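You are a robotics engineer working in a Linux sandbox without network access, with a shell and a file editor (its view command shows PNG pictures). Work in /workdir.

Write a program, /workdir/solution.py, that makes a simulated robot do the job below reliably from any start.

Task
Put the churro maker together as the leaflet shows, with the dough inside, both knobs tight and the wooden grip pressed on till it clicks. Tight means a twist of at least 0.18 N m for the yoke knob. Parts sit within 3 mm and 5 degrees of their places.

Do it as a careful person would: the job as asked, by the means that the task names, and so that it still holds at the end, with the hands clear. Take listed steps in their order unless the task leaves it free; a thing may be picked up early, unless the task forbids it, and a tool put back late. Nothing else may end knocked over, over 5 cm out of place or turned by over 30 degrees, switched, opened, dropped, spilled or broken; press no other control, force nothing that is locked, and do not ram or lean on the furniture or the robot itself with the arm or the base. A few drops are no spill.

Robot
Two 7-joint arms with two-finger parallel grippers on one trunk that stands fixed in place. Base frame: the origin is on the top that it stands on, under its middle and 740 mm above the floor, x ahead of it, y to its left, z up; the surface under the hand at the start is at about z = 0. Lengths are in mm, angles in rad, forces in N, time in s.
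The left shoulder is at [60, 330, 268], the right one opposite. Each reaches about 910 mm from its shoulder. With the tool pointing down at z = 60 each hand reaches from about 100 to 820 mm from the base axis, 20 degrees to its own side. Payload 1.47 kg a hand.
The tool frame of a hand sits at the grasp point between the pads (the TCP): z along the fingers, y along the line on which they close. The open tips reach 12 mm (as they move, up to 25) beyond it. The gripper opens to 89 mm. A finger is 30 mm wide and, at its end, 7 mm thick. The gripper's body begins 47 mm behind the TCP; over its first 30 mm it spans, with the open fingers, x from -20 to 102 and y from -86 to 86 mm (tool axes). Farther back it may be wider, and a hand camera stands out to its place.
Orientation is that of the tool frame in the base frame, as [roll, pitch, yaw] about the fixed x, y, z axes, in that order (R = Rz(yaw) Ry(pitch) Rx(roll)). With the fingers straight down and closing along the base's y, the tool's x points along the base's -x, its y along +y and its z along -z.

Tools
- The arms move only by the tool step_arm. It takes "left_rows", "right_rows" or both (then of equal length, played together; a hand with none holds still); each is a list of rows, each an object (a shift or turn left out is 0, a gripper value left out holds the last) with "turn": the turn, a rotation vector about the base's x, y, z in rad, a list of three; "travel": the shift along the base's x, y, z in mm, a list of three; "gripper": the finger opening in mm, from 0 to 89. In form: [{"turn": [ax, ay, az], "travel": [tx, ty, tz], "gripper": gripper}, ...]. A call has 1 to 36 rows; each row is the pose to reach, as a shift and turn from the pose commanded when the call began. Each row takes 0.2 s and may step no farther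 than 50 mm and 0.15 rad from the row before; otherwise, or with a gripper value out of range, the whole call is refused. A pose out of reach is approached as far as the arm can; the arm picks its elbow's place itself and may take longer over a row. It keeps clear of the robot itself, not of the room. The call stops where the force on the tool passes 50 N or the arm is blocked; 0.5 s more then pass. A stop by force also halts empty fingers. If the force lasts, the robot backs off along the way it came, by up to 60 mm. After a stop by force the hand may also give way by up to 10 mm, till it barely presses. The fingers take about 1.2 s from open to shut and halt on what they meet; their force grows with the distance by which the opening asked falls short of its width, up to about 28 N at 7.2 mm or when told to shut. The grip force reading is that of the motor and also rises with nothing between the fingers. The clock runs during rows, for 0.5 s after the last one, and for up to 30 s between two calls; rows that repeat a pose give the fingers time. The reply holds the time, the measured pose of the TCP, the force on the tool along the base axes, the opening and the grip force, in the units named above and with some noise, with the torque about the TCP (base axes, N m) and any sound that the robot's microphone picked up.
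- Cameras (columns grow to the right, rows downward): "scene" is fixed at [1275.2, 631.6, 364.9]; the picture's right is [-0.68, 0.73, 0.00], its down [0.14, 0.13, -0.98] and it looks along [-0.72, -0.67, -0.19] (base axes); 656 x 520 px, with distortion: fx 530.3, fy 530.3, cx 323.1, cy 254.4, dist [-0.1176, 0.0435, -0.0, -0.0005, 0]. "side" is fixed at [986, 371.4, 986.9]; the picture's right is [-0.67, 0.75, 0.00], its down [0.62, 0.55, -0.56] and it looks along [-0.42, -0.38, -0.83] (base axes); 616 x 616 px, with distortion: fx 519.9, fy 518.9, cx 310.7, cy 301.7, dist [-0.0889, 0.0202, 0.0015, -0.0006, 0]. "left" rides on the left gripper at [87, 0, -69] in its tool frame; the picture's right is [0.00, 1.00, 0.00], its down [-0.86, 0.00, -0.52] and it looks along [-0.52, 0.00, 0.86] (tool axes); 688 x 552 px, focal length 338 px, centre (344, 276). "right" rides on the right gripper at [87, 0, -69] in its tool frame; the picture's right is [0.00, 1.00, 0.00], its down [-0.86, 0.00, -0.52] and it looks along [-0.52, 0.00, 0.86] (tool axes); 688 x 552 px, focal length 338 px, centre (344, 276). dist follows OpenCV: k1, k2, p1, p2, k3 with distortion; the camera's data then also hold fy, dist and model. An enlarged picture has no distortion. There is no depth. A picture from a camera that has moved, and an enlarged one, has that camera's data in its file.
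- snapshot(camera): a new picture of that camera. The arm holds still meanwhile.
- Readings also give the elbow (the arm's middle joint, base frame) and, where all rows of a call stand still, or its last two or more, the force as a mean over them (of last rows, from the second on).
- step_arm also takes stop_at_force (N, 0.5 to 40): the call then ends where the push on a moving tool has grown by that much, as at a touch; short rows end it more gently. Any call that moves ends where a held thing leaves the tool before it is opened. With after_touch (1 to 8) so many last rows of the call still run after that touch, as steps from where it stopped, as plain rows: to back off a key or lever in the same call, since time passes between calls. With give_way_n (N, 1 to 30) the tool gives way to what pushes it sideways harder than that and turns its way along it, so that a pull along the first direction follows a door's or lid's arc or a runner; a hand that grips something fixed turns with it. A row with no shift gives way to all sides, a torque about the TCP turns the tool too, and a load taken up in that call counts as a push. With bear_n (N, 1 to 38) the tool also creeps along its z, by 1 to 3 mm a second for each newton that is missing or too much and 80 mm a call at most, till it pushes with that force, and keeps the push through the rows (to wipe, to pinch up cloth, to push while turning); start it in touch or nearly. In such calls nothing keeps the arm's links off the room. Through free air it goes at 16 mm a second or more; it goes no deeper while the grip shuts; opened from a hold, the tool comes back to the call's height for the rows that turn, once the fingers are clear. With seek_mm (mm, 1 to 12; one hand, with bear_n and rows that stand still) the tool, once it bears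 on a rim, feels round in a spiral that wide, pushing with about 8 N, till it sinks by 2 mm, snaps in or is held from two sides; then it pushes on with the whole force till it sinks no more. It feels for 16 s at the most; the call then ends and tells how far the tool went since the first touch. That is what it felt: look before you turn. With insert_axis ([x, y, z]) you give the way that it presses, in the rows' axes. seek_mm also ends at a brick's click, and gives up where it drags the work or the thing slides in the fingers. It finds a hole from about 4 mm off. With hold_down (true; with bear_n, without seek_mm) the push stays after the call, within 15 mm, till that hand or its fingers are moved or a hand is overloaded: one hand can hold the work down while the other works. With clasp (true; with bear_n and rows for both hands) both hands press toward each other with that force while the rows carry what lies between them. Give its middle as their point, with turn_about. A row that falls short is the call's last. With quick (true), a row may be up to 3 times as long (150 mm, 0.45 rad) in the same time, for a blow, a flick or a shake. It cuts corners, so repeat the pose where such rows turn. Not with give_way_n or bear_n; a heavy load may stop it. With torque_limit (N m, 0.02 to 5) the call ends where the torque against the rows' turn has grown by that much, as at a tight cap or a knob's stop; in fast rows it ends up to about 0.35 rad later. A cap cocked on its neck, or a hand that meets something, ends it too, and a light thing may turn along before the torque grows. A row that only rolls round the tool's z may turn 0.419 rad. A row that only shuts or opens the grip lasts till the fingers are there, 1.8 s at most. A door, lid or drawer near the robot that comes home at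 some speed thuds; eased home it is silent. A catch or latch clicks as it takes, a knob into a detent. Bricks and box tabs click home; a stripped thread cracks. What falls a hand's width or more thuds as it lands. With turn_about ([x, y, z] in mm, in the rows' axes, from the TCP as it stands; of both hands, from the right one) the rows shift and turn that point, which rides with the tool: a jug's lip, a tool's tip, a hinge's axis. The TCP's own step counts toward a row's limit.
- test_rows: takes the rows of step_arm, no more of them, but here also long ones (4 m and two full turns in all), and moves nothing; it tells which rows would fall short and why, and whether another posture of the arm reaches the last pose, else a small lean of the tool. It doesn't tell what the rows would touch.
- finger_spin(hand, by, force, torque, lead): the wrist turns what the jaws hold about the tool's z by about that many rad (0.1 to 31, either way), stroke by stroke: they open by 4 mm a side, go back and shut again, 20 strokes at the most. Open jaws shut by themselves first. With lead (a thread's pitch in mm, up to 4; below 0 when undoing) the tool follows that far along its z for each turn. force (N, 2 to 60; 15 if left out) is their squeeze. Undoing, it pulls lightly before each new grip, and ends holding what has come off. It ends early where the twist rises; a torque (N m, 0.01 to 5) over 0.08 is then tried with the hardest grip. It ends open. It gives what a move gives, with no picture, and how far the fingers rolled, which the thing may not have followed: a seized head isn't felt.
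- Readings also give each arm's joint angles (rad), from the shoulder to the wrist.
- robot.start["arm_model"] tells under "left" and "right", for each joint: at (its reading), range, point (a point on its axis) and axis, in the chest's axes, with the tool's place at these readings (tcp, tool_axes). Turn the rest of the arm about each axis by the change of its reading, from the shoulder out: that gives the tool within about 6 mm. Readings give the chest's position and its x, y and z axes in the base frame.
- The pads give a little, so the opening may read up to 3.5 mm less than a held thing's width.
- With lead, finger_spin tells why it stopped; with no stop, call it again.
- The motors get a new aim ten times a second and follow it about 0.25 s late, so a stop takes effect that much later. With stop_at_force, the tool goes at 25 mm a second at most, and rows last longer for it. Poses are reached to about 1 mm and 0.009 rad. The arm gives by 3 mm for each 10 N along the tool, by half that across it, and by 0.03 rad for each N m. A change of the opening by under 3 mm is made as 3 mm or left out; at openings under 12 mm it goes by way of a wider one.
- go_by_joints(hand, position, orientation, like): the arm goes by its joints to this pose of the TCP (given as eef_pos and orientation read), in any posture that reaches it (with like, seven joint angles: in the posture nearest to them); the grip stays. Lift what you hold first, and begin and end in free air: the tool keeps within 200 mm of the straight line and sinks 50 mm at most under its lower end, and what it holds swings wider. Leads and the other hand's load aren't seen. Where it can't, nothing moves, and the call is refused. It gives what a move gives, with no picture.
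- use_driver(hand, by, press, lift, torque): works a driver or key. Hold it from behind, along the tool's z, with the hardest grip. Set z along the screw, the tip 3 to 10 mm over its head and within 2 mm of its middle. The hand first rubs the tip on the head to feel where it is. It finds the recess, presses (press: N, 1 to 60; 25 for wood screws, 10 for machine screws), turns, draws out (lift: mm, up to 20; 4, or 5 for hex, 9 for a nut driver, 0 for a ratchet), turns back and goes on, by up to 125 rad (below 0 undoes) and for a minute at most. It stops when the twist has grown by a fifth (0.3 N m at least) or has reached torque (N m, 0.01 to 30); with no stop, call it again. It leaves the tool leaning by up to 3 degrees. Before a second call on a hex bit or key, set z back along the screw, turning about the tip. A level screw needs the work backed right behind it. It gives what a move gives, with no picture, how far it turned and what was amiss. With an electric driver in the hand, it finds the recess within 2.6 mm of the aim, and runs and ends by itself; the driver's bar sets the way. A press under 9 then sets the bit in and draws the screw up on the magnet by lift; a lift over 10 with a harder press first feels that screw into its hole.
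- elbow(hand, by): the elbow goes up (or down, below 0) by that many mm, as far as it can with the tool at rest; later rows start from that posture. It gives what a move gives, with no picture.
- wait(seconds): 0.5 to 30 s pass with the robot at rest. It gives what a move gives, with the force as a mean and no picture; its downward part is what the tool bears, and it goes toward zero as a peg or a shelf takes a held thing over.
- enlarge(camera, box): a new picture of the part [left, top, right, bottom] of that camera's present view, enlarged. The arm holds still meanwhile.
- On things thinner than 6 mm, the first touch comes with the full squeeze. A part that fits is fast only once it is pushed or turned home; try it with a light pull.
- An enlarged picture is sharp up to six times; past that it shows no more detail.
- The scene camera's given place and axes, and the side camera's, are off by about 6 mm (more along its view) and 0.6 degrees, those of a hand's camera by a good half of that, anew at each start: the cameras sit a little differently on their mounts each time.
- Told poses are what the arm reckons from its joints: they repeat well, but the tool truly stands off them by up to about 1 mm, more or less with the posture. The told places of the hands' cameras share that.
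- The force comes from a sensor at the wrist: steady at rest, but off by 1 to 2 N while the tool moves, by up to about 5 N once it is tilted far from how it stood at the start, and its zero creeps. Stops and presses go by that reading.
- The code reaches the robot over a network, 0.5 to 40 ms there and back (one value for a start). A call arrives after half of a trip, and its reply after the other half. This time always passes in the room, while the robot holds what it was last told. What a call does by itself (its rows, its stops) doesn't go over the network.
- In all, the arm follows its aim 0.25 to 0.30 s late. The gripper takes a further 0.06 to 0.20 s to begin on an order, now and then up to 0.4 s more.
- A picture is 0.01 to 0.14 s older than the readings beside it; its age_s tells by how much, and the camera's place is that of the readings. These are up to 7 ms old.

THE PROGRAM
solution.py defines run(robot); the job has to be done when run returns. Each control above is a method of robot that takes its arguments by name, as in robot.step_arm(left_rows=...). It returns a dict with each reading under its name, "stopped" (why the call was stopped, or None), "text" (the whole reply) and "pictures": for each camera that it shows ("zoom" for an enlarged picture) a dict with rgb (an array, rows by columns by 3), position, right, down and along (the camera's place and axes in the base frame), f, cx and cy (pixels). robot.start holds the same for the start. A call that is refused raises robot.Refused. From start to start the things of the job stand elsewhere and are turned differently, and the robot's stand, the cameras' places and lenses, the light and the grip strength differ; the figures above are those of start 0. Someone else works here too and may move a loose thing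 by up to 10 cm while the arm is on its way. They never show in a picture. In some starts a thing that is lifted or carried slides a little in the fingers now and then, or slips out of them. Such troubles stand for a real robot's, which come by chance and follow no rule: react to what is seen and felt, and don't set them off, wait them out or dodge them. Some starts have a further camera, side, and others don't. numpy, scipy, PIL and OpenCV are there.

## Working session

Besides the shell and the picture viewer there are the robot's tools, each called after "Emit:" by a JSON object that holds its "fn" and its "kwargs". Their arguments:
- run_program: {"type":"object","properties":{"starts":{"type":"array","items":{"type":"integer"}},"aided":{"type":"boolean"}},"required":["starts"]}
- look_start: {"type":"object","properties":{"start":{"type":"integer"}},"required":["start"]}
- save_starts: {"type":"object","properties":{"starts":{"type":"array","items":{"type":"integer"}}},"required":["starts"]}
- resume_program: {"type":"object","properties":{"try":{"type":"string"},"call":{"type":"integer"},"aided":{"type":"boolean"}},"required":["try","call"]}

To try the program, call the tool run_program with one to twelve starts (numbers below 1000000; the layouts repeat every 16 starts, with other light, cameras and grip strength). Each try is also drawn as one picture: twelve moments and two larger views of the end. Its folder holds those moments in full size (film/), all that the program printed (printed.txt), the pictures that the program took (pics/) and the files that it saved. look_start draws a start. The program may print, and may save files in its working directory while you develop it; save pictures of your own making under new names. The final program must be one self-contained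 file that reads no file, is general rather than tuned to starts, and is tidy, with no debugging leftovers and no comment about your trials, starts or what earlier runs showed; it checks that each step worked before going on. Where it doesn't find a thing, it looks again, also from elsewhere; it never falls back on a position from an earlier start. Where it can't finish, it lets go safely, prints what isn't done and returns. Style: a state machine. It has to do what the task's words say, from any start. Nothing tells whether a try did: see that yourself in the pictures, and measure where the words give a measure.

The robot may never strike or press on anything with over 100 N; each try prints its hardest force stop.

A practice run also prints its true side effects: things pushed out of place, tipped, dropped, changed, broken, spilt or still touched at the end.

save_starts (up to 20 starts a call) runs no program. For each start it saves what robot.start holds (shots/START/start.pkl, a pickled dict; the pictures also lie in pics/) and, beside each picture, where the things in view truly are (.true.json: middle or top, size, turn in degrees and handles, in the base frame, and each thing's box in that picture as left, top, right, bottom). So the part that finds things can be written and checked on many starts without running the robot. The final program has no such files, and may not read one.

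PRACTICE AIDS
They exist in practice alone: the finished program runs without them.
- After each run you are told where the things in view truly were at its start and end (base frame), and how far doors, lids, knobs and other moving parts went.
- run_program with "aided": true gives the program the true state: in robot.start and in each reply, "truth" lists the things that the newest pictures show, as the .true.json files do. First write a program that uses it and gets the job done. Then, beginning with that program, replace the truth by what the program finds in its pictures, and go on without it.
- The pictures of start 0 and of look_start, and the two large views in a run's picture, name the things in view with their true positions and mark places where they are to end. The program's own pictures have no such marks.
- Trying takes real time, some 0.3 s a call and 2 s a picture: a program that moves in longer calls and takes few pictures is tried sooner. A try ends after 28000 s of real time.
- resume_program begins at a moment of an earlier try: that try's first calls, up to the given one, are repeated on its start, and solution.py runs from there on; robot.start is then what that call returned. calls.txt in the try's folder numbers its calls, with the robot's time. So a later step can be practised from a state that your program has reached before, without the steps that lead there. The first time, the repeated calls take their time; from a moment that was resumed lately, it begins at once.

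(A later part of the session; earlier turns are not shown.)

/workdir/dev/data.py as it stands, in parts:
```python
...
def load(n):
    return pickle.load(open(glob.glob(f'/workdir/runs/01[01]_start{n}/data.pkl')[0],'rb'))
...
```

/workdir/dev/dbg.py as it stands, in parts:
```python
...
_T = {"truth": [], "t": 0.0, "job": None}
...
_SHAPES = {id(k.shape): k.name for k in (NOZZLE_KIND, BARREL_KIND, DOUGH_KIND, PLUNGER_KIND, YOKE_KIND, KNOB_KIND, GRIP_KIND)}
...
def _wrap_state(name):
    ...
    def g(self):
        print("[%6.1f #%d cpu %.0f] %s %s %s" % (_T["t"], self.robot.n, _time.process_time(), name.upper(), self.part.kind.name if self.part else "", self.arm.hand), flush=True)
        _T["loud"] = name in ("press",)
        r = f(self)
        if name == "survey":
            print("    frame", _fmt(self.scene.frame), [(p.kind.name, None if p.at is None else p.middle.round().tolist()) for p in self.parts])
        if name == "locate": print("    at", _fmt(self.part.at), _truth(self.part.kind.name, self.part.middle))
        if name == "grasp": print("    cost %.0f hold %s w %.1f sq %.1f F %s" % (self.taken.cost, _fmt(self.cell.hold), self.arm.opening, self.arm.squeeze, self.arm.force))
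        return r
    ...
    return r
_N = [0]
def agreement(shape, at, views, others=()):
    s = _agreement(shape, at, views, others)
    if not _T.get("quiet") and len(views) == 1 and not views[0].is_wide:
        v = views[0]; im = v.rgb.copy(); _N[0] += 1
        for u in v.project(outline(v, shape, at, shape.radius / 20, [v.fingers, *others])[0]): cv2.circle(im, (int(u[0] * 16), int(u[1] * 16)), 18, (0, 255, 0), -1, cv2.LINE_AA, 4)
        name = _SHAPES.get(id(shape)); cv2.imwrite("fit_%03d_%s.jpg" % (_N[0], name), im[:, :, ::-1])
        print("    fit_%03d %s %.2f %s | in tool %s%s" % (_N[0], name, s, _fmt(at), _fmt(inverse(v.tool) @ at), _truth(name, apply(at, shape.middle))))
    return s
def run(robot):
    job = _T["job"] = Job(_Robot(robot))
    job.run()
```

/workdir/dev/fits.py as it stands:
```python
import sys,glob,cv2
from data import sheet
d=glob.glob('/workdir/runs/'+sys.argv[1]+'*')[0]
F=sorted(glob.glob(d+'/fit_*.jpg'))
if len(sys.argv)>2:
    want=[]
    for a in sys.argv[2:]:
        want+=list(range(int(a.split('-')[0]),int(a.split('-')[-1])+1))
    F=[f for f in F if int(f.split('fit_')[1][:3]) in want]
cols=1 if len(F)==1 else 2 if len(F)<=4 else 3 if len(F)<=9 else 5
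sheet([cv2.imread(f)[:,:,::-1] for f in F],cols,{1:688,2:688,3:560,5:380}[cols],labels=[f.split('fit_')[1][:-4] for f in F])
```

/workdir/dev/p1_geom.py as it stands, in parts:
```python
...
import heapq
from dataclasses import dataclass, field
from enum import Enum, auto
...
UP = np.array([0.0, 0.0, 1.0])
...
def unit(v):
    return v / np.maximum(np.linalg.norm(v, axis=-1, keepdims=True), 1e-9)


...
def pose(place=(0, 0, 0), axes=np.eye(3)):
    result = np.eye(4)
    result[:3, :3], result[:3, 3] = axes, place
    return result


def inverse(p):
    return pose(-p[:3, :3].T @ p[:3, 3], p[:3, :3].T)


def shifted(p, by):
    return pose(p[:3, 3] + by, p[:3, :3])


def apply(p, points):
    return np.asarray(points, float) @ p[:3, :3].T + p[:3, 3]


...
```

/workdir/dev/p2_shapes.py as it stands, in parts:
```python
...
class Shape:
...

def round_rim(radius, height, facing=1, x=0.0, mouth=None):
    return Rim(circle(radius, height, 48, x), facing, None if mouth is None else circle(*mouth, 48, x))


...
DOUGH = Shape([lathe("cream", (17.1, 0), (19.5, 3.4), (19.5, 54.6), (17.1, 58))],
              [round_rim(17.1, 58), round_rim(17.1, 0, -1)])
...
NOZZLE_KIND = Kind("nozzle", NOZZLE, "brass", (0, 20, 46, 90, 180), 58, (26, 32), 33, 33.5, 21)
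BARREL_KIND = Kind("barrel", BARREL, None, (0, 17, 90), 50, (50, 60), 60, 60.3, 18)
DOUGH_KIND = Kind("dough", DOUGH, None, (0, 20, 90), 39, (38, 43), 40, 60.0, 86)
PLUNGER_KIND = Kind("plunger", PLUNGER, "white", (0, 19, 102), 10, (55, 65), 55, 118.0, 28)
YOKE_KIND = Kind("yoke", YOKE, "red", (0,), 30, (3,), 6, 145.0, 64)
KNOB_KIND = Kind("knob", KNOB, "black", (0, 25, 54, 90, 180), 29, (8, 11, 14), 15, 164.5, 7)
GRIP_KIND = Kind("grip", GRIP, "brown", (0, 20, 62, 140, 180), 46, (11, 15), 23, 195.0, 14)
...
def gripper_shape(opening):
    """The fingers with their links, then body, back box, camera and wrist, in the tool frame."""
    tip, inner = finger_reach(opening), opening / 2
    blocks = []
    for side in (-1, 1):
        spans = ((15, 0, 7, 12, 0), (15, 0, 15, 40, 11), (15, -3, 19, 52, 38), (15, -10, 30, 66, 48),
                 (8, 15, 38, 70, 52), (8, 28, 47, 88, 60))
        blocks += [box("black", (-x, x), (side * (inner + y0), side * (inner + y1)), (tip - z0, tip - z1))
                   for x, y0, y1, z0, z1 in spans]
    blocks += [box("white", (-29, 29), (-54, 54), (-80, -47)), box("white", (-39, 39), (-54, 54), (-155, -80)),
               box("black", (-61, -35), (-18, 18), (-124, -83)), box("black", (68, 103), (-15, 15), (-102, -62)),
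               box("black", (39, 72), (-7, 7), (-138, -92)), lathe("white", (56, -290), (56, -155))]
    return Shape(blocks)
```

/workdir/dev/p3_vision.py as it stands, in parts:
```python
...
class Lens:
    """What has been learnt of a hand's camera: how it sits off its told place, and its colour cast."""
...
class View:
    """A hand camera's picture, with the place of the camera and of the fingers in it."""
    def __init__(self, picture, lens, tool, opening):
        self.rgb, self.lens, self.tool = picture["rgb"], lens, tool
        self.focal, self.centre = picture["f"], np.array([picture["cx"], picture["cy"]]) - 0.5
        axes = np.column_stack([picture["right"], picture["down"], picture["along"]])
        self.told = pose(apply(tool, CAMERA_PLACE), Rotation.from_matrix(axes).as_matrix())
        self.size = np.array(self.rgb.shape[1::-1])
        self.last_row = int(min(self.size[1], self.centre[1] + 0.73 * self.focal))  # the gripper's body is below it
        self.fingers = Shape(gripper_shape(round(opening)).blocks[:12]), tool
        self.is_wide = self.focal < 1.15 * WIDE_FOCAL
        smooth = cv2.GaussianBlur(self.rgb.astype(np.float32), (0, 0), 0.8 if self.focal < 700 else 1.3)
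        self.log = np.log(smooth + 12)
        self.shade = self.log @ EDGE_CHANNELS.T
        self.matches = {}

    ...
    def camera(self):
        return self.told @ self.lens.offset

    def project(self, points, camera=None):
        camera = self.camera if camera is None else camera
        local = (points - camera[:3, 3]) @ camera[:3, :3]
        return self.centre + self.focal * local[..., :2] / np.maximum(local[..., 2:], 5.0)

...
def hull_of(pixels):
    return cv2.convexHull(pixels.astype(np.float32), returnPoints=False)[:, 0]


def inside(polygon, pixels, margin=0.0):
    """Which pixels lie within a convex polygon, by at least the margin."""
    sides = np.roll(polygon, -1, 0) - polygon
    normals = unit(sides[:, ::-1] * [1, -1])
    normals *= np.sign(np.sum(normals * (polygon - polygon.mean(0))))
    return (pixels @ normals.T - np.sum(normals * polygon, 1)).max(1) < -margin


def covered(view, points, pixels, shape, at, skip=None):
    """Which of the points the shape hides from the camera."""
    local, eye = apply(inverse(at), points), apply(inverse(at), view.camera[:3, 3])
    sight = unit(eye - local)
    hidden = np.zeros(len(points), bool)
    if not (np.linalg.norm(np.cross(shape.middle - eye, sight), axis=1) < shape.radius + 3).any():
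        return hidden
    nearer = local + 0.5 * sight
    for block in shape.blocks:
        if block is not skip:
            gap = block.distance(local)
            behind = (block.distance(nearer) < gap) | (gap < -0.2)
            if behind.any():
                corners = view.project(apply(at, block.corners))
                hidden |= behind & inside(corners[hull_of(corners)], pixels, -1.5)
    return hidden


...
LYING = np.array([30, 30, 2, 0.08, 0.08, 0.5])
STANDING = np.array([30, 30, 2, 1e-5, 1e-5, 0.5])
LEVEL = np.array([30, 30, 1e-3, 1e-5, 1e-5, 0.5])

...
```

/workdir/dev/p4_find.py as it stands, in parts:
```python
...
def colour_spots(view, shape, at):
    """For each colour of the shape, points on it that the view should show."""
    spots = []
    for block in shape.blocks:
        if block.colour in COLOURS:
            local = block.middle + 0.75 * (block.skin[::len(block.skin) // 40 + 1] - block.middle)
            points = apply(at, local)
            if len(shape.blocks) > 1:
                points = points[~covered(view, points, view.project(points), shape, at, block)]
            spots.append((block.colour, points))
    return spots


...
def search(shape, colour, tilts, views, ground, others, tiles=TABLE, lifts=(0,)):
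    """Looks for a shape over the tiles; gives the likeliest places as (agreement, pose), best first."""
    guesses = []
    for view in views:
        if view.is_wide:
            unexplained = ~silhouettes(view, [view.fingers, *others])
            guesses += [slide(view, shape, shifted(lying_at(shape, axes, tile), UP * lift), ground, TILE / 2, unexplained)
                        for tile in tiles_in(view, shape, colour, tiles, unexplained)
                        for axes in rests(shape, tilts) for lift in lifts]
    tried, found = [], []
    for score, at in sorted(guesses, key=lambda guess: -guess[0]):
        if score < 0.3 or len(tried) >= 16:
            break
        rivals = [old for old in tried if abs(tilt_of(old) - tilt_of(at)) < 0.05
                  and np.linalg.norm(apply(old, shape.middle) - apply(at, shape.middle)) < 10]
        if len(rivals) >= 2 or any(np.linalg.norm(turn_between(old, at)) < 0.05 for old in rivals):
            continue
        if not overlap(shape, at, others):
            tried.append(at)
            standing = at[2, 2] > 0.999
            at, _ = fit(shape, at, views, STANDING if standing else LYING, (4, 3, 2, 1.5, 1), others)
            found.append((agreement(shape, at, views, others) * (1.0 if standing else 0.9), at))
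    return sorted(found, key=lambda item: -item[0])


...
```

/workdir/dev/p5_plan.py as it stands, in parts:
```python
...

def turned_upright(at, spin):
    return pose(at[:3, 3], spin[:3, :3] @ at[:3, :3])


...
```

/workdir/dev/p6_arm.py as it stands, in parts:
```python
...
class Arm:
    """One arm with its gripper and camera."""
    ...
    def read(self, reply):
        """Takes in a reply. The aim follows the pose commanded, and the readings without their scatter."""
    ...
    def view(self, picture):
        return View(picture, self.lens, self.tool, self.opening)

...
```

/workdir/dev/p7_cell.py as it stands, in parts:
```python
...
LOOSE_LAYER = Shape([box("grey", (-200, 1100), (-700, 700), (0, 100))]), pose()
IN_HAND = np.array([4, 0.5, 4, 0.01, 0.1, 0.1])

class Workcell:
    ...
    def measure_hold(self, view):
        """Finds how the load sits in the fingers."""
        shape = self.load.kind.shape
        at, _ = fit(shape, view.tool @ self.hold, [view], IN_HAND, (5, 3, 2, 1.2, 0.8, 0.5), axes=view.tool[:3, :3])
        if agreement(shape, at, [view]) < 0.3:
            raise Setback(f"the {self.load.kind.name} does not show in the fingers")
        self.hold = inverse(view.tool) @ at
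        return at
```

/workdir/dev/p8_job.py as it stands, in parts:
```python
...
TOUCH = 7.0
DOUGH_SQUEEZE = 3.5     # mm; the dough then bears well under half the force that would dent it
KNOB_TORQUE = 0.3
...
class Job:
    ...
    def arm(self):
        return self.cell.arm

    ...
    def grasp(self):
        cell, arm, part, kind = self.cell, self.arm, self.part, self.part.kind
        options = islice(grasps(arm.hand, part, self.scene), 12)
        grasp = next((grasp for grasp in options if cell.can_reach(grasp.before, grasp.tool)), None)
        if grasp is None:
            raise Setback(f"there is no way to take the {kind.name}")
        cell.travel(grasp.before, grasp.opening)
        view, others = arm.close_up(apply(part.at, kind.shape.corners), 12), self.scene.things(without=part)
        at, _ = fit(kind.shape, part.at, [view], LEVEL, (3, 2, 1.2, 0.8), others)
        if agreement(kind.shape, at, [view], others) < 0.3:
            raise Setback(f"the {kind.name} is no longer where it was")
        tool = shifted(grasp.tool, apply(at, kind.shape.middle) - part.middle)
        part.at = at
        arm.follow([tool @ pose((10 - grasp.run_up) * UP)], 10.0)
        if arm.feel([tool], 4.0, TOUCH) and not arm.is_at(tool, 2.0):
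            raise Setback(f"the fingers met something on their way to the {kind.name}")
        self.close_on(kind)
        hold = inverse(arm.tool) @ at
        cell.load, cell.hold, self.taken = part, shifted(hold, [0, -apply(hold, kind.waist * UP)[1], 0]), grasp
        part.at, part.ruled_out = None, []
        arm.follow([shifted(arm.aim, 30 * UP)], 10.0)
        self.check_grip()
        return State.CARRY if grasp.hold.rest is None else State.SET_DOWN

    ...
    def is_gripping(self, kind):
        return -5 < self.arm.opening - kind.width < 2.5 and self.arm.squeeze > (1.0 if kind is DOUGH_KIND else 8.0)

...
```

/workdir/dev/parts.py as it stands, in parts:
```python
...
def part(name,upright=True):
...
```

View /workdir/m.png

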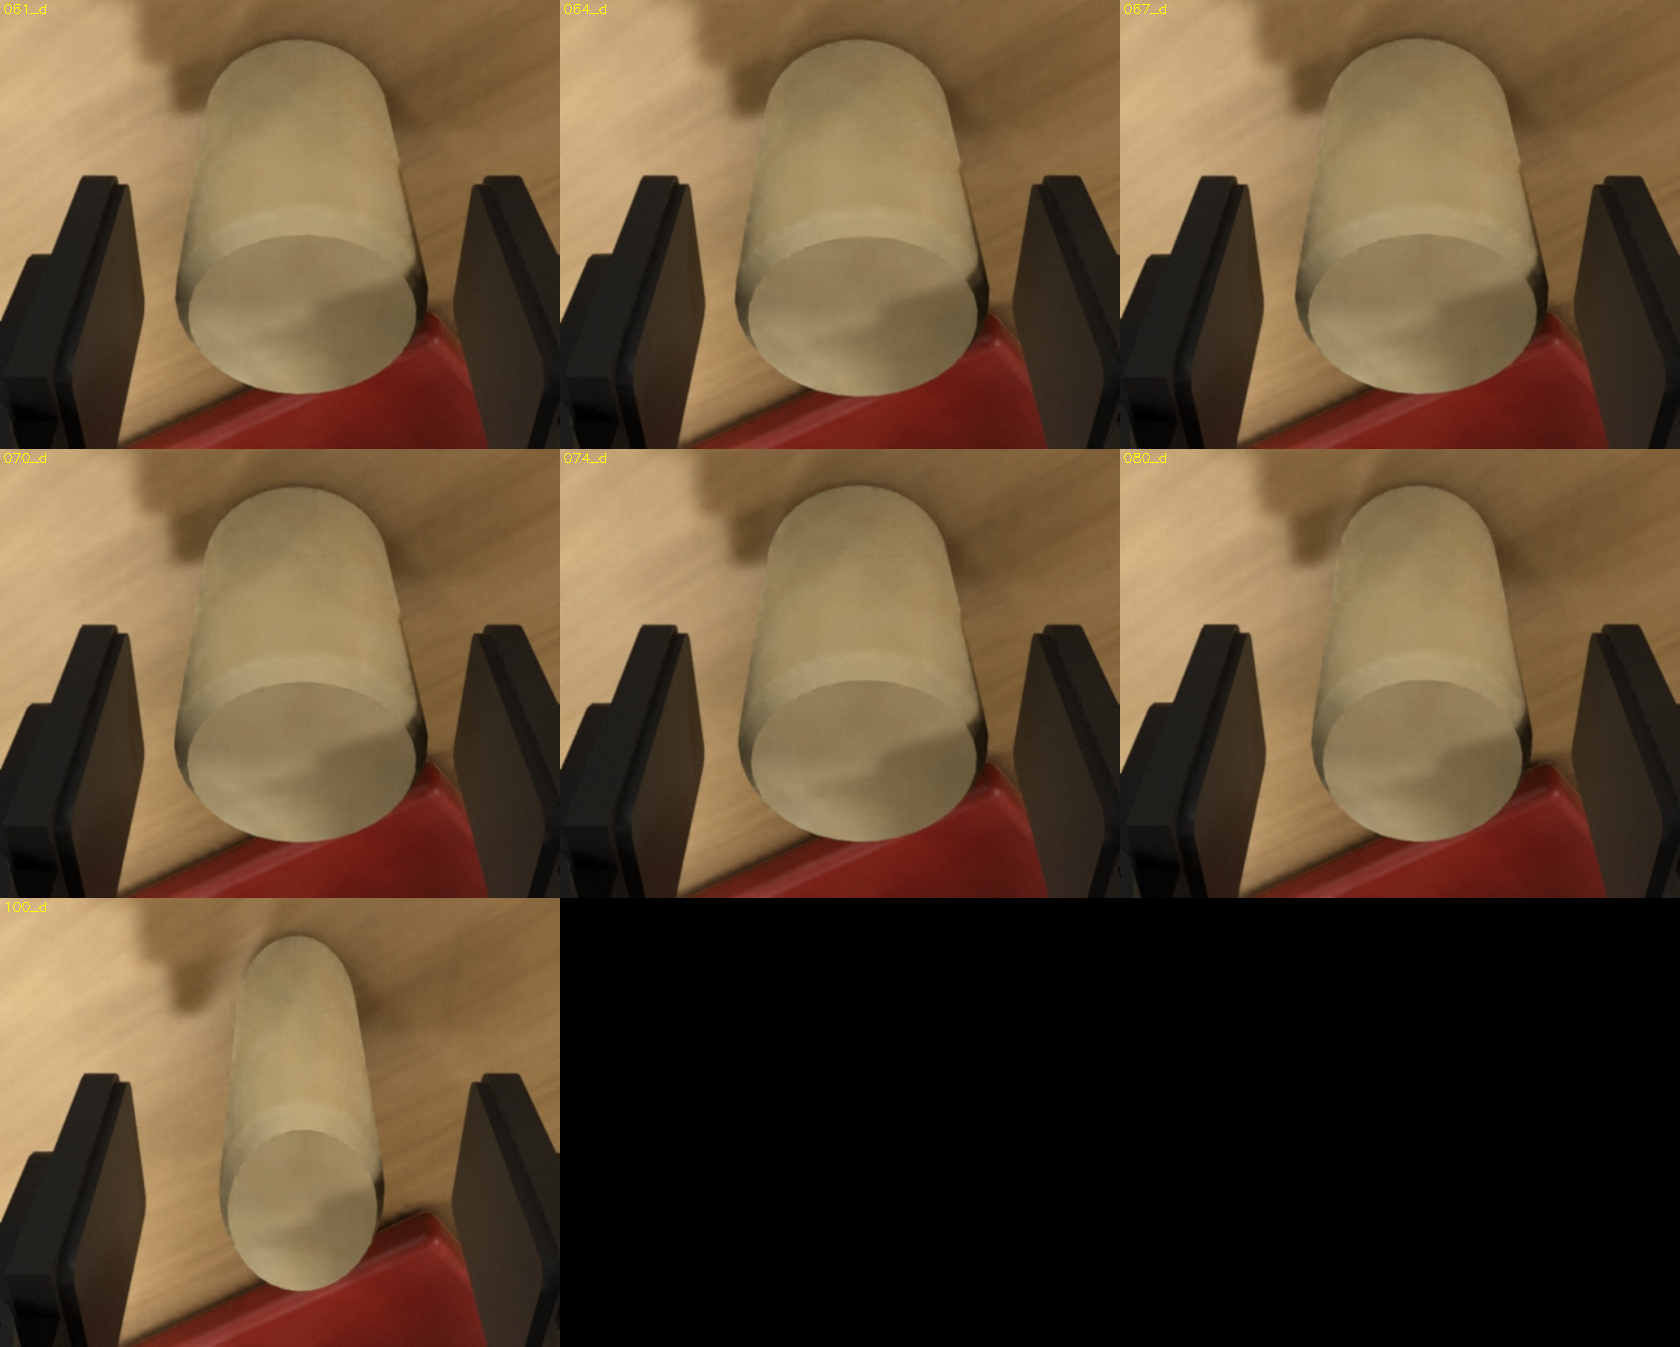

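```bash
cd /workdir/dev
cat > ed.py <<'E'
def sub(f,*pairs):
    p='/workdir/dev/'+f; s=open(p).read()
    for a,b in zip(pairs[::2],pairs[1::2]):
        assert s.count(a)==1,(f,s.count(a),a)
        s=s.replace(a,b)
    open(p,'w').write(s)
def cut(f,a,b,new):
    p='/workdir/dev/'+f; s=open(p).read(); assert s.count(a)==1,(f,a,s.count(a)); i=s.index(a); j=s.index(b,i+1) if b else len(s)
    open(p,'w').write(s[:i]+new+s[j:])
E
python - <<'E'
from ed import *
sub('p2_shapes.py','(15, -3, 19, 52, 38), (15, -10, 30, 66, 48)','(15, 0, 19, 52, 38), (15, 0, 30, 66, 48)',
'''def round_rim(''','''def squeezed(shape, share):
    """A shape for drawing, narrowed along its y."""
    return Shape([replace(block, corners=block.corners * [1, share, 1]) for block in shape.blocks],
                 [replace(rim, loop=rim.loop * [1, share, 1]) for rim in shape.rims])


def round_rim(''')
sub('p1_geom.py','dataclass, field','dataclass, field, replace')
sub('p3_vision.py','''def inside(polygon''','''def silhouette(view, block, at):
    """The polygon that a block takes up in a view; None if it lies behind the camera."""
    points, lens_from_base = apply(at, block.corners), inverse(view.camera)
    if apply(lens_from_base, points)[:, 2].min() < 15:
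        points = apply(at, block.skin)
        points = points[apply(lens_from_base, points)[:, 2] > 15]
    pixels = view.project(points)
    return pixels[hull_of(pixels)] if len(pixels) > 2 else None


def inside(polygon''',
'''            if behind.any():
                corners = view.project(apply(at, block.corners))
                hidden |= behind & inside(corners[hull_of(corners)], pixels, -1.5)''','''            polygon = silhouette(view, block, at) if behind.any() else None
            if polygon is not None:
                hidden |= behind & inside(polygon, pixels, -1.5)''',
'STANDING = np.array([30, 30, 2, 1e-5, 1e-5, 0.5])\n','')
sub('p4_find.py','''        for block in shape.blocks:
            points = apply(at, block.skin if block.half.max() > 100 else block.corners)
            pixels = view.project(points[apply(inverse(view.camera), points)[:, 2] > 20])
            if len(pixels) > 2:
                cv2.fillConvexPoly(mask, pixels[hull_of(pixels)].astype(np.int32), 1)''','''        for block in shape.blocks:
            polygon = silhouette(view, block, at)
            if polygon is not None:
                cv2.fillConvexPoly(mask, polygon.astype(np.int32), 1)''','STANDING if standing','LEVEL if standing')
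sub('p7_cell.py','''        shape = self.load.kind.shape
        at, _''','''        kind = self.load.kind
        shape = squeezed(DOUGH, view.opening / kind.width) if kind is DOUGH_KIND else kind.shape
        at, _''','{self.load.kind.name}','{kind.name}','IN_HAND = np.array([4, 0.5, 4, 0.01, 0.1, 0.1])','IN_HAND = np.array([4, 0.5, 4, 0.01, 0.1, 0.01])')
sub('p3_vision.py','''self.rgb, self.lens, self.tool = picture["rgb"], lens, tool''','''self.rgb, self.lens, self.tool, self.opening = picture["rgb"], lens, tool, opening''')
sub('p5_plan.py','''def turned_upright(''','''def gripped(kind, hold):
    """A hold once the fingers have centred and squared the part between them."""
    axis, across = unit(hold[:3, 2] * [1, 0, 1]), np.array([0.0, -1.0, 0.0])
    waist = apply(hold, kind.waist * UP) * [1, 0, 1]
    return pose(waist - kind.waist * axis, np.column_stack([np.cross(across, axis), across, axis]))


def turned_upright(''')
sub('p8_job.py','''        hold = inverse(arm.tool) @ at
        cell.load, cell.hold, self.taken = part, shifted(hold, [0, -apply(hold, kind.waist * UP)[1], 0]), grasp''','''        cell.load, cell.hold, self.taken = part, gripped(kind, inverse(arm.tool) @ at), grasp''',
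'DOUGH_SQUEEZE = 3.5     # mm; the dough then bears well under half the force that would dent it','DOUGH_SQUEEZE = 5.5     # mm; the dough then bears half the force that would dent it',
'return -5 < self.arm','return -6 < self.arm')
s=open('dbg.py').read()
s=s.replace('''        name = _SHAPES.get(id(shape)); cv2''','''        name = _SHAPES.get(id(shape), "dough"); _save(v, "view_%03d" % _N[0], name=name, at=at, others=[(_SHAPES.get(id(o)), p) for o, p in others]); cv2''')
s=s.replace('''_N = [0]
''','''_N = [0]
import pickle as _pickle
def _save(v, file, **more):
    job = _T["job"]
    _pickle.dump(dict(png=cv2.imencode(".png", v.rgb)[1], f=v.focal, centre=v.centre, told=v.told, tool=v.tool, opening=v.opening, offset=v.lens.offset, wood=v.lens.wood,
        state=_T["state"], part=job.part and job.part.kind.name, hold=job.cell.hold, seat=job.seat, frame=job.arm.frame, board=job.scene.board, hand=job.arm.hand, truth=_T["truth"], call=job.robot.n,
        parts=[(p.kind.name, p.at, p.done) for p in job.parts], **more), open(file + ".pkl", "wb"))
_view = Arm.view
def _kept(self, picture):
    v = _view(self, picture); _save(v, "shot_%04d" % _T["job"].robot.n); return v
Arm.view = _kept
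''')
s=s.replace('''        _T["loud"] =''','''        _T["state"] = name; _T["loud"] =''')
s=s.replace('''_save(v, "view_%03d" % _N[0], name=name, at=at, others=[(_SHAPES.get(id(o)), p) for o, p in others]); ''','')
open('dbg.py','w').write(s)
E
cat >> lib.py <<'E'
import pickle
KINDS={k.name:k for k in (NOZZLE_KIND, BARREL_KIND, DOUGH_KIND, PLUNGER_KIND, YOKE_KIND, KNOB_KIND, GRIP_KIND)}
def shot(f):
    d=pickle.load(open(f,'rb')); L=Lens(); L.offset,L.wood=d['offset'],d['wood']; A=d['told'][:3,:3]
    d['view']=View(dict(rgb=cv2.imdecode(d['png'],1),f=d['f'],cx=d['centre'][0]+.5,cy=d['centre'][1]+.5,right=A[:,0],down=A[:,1],along=A[:,2]),L,d['tool'],d['opening']); d['file']=f
    return d
def shots(runs,state=None,part=None):
    for r in runs:
        for f in sorted(glob.glob('/workdir/runs/%s*/shot_*.pkl'%r)):
            d=pickle.load(open(f,'rb'))
            if (state is None or d['state'] in state) and (part is None or d['part'] in part): yield shot(f)
E
./build.sh
```

```text
1644 ../solution.py
```

Emit:
{"fn": "run_program", "kwargs": {"starts": [28,21], "aided": true}}

```text
start 28: the program ran to its end; ended at 918 s after 409 calls; force stops 0; side effects: none; picture: runs/017_start28/film.png
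truly, at the start (base frame, mm): star nozzle middle [681.0, -134.0, 34.0], turned -103.0 degrees; dough barrel middle [640.0, 8.0, 55.0], turned 110.0 degrees; roll of dough middle [595.0, 99.0, 41.0], turned 74.0 degrees; plunger middle [397.0, -188.0, 57.0], turned -44.0 degrees; yoke bar middle [260.0, 50.0, 30.0], turned 180.0 degrees; yoke knob middle [74.0, -97.0, 23.0], turned -15.0 degrees; yoke knob middle [330.0, 4.0, 23.0], turned 87.0 degrees; plunger grip middle [258.0, -42.0, 29.0], turned 131.0 degrees; churro maker frame middle [460.0, -55.0, 98.0], turned -180.0 degrees; churro work board middle [460.0, -25.0, 19.0], turned -180.0 degrees; leaflet middle [669.0, -328.0, 133.0], turned 178.0 degrees
truly, at the end (base frame, mm): star nozzle middle [460.0, -54.0, 68.0], turned -133.0 degrees; dough barrel middle [459.0, -54.0, 115.0], turned 108.0 degrees; roll of dough middle [458.0, -52.0, 101.0], turned 76.0 degrees; plunger middle [459.0, -54.0, 175.0], turned -18.0 degrees; yoke bar middle [459.0, -54.0, 163.0], turned 180.0 degrees; yoke knob middle [516.0, -55.0, 180.0], turned 12.0 degrees; yoke knob middle [404.0, -55.0, 180.0], turned 19.0 degrees; plunger grip middle [459.0, -54.0, 223.0], turned 128.0 degrees; churro maker frame middle [460.0, -55.0, 98.0], turned 180.0 degrees; leaflet middle [669.0, -328.0, 133.0], turned 178.0 degrees
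02] w 44.8 sq 27.4 ['heard: pop']
[ 865.4 #371 cpu 137] SET_DOWN grip left
    fit_043 grip 0.82 [458.6 -55.7 273.7] tilt 2.2 yaw -60 | in tool [ 0.6 -0.1 35. ] tilt 3.5 yaw -0 | true err [-0.7 -1.2 -0.8] tilt 1
    fit_044 grip 0.82 [230.8 -47.2  41.9] tilt 0.2 yaw -80 | in tool [ 0.6 -0.1 34.8] tilt 3.7 yaw -0 | true err [-0.2 -1.1 -0.6] tilt 1
    #377 step_arm p [230.6, -48.7, 46.5] F [-0.8, 0.3, 0.4] T [0.01, -0.08, 0.02] w 44.8 sq 27.0 []
[ 877.0 #379 cpu 137] LOCATE grip left
    search grip [(0.92, [230.0, -47.0, 28.0], 0), (0.64, [231.0, -45.0, 28.0], 14), (0.63, [232.0, -47.0, 30.0], 15)]
    at [230.4 -46.8  12. ] tilt 0.0 yaw -1  | true err [-0.6 -0.8 -0.5] tilt 0
[ 883.1 #387 cpu 141] GRASP grip left
    fit_045 grip 0.82 [230.3 -47.3  12. ] tilt 0.0 yaw 1 | in tool [ 1.  -0.1 70.6] tilt 0.1 yaw -78 | true err [-0.7 -1.3 -0.5] tilt 0
    #392 step_arm p [230.3, -47.3, 46.8] F [-0.7, 0.3, -0.3] T [-0.04, -0.1, 0.03] w 61.6 sq 0.1 []
    cost 4 hold [ 0.2  0.  34.9] tilt 0.1 yaw 0 w 45.2 sq 27.4 F [-0.5 -0.2 -0.8]
[ 895.5 #394 cpu 142] CARRY grip left
[ 899.7 #396 cpu 142] INSERT grip left
    fit_046 grip 0.81 [460.1 -56.1 238. ] tilt 1.7 yaw -60 | in tool [ 0.2  0.  35.5] tilt 1.4 yaw -0 | true err [-0.2 -1.7 -0.5] tilt 0
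    fit_047 plunger 0.84 [457.9 -55.3 130. ] tilt 0.0 yaw -0 | in tool [ -2.1   1.9 143.5] tilt 0.4 yaw -60 | true err [-1.1 -1.3  0. ] tilt 0
    #400 step_arm p [458.7, -56.0, 242.3] F [-0.7, 0.1, 0.5] T [-0.04, -0.1, 0.02] w 45.2 sq 27.5 []
[ 904.6 #400 cpu 142] PRESS grip left
    #401 step_arm p [458.6, -55.8, 240.1] F [-0.7, -0.2, 1.8] T [-0.01, -0.12, 0.03] w 45.2 sq 27.6 []
    #402 step_arm p [458.7, -56.3, 237.8] F [-0.5, 0.2, 2.6] T [-0.06, -0.07, 0.02] w 45.2 sq 26.9 []
    #403 step_arm p [458.5, -56.1, 235.8] F [-0.6, 0.1, 4.0] T [-0.09, -0.07, 0.02] w 45.2 sq 27.0 []
    #404 step_arm p [459.0, -56.6, 233.9] F [-1.0, 0.1, 5.5] T [-0.02, -0.09, 0.02] w 45.2 sq 27.2 []
    #405 step_arm p [459.5, -57.1, 232.3] F [-1.3, 0.4, 7.4] T [-0.02, -0.07, 0.02] w 45.2 sq 27.0 []
    #406 step_arm p [459.2, -57.3, 230.9] F [-1.2, 0.7, 10.1] T [0.0, -0.11, 0.02] w 45.2 sq 27.3 []
    #407 step_arm p [460.0, -58.3, 234.1] F [-1.6, 0.9, 19.4] T [0.08, 0.12, 0.01] w 45.2 sq 27.2 ['heard: snap']
    #408 step_arm p [459.6, -57.1, 237.5] F [-0.7, -0.1, 11.1] T [-0.06, -0.13, 0.03] w 45.2 sq 27.7 []
PRESS: the arm fell short of its goal
[ 912.7 #408 cpu 142] GIVE_UP grip left
GIVE_UP: the arm fell short of its goal
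Not done: grip

start 21: the program ran to its end; ended at 128 s after 110 calls; force stops 0; side effects: none; picture: runs/017_start21/film.png
truly, at the start (base frame, mm): star nozzle middle [693.0, -148.0, 32.0], turned 87.0 degrees; dough barrel middle [814.0, -22.0, 55.0], turned 14.0 degrees; roll of dough middle [702.0, 63.0, 41.0], turned -146.0 degrees; plunger middle [306.0, -148.0, 57.0], turned 132.0 degrees; yoke bar middle [310.0, 50.0, 30.0], turned -180.0 degrees; yoke knob middle [180.0, -180.0, 23.0], turned -28.0 degrees; yoke knob middle [236.0, -211.0, 13.0], turned 2.0 degrees; plunger grip middle [121.0, -72.0, 29.0], turned 100.0 degrees; churro maker frame middle [510.0, -55.0, 98.0], turned -180.0 degrees; churro work board middle [510.0, -25.0, 19.0], turned -180.0 degrees; leaflet middle [773.0, -322.0, 133.0], turned 179.0 degrees
truly, at the end (base frame, mm): star nozzle middle [480.0, 90.0, 34.0], turned 105.0 degrees; dough barrel middle [814.0, -22.0, 55.0], turned 14.0 degrees; roll of dough middle [702.0, 63.0, 41.0], turned -146.0 degrees; plunger middle [306.0, -148.0, 57.0], turned 132.0 degrees; yoke bar middle [310.0, 50.0, 30.0], turned -180.0 degrees; yoke knob middle [180.0, -180.0, 23.0], turned -28.0 degrees; yoke knob middle [236.0, -211.0, 13.0], turned 2.0 degrees; plunger grip middle [121.0, -72.0, 29.0], turned 100.0 degrees; churro work board middle [510.0, -25.0, 19.0], turned -180.0 degrees; churro maker frame middle [510.0, -55.0, 98.0], turned -180.0 degrees
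es the last 
    test: right hand would fall short: row 2, 3, 4 (row 2: the arm would meet the other arm; short by 47.0 mm and 0.0 rad; another posture of the arm reaches the last pos
    test: right hand would fall short: row 2, 3, 4, 5 (row 2: the arm would meet the other arm; short by 44.0 mm and 0.0 rad; another posture of the arm reaches the last 
    test: right hand would fall short: row 2, 3, 4 (row 2: the arm would meet the other arm; short by 48.0 mm and 0.0 rad; another posture of the arm reaches the last pos
    test: right hand would fall short: row 2, 3, 4, 5, 6, 7, 8, 9, 10 (row 2: the arm would meet the other arm; short by 44.0 mm and 0.0 rad; another posture of the arm r
    test: right hand would fall short: row 2, 3, 4, 5 (row 2: the arm would meet the other arm; short by 44.0 mm and 0.0 rad; another posture of the arm reaches the last 
    test: right hand would fall short: row 2, 3, 4 (row 2: the arm would meet the other arm; short by 45.0 mm and 0.0 rad; another posture of the arm reaches the last pos
    test: right hand would fall short: row 2, 3, 4, 5 (row 2: the arm would meet the other arm; short by 45.0 mm and 0.0 rad; another posture of the arm reaches the last 
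    test: right hand would fall short: row 2, 3, 4, 5 (row 2: the arm would meet the other arm; short by 45.0 mm and 0.0 rad; another posture of the arm reaches the last 
    test: right hand would fall short: row 2, 3, 4, 5 (row 2: the arm would meet the other arm; short by 44.0 mm and 0.0 rad; another posture of the arm reaches the last 
    test: right hand would fall short: row 2, 3, 4, 5, 6 (row 2: the arm would meet the other arm; short by 47.0 mm and 0.0 rad; another posture of the arm reaches the la
    search nozzle []
LOCATE: the arm fell short of its goal
[ 108.0 #88 cpu 74] RECOVER nozzle right
RECOVER: the arm fell short of its goal
[ 110.7 #91 cpu 74] RECOVER nozzle right
RECOVER: the arm fell short of its goal
[ 113.4 #94 cpu 74] RECOVER nozzle right
RECOVER: the arm fell short of its goal
[ 116.1 #97 cpu 74] RECOVER nozzle right
RECOVER: the arm fell short of its goal
[ 118.8 #100 cpu 74] RECOVER nozzle right
RECOVER: the arm fell short of its goal
[ 121.5 #103 cpu 74] RECOVER nozzle right
RECOVER: the arm fell short of its goal
[ 124.3 #106 cpu 74] RECOVER nozzle right
RECOVER: the arm fell short of its goal
[ 127.0 #109 cpu 74] GIVE_UP nozzle right
GIVE_UP: the arm fell short of its goal
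Not done: nozzle, barrel, dough, plunger, yoke, knob, knob, grip
```

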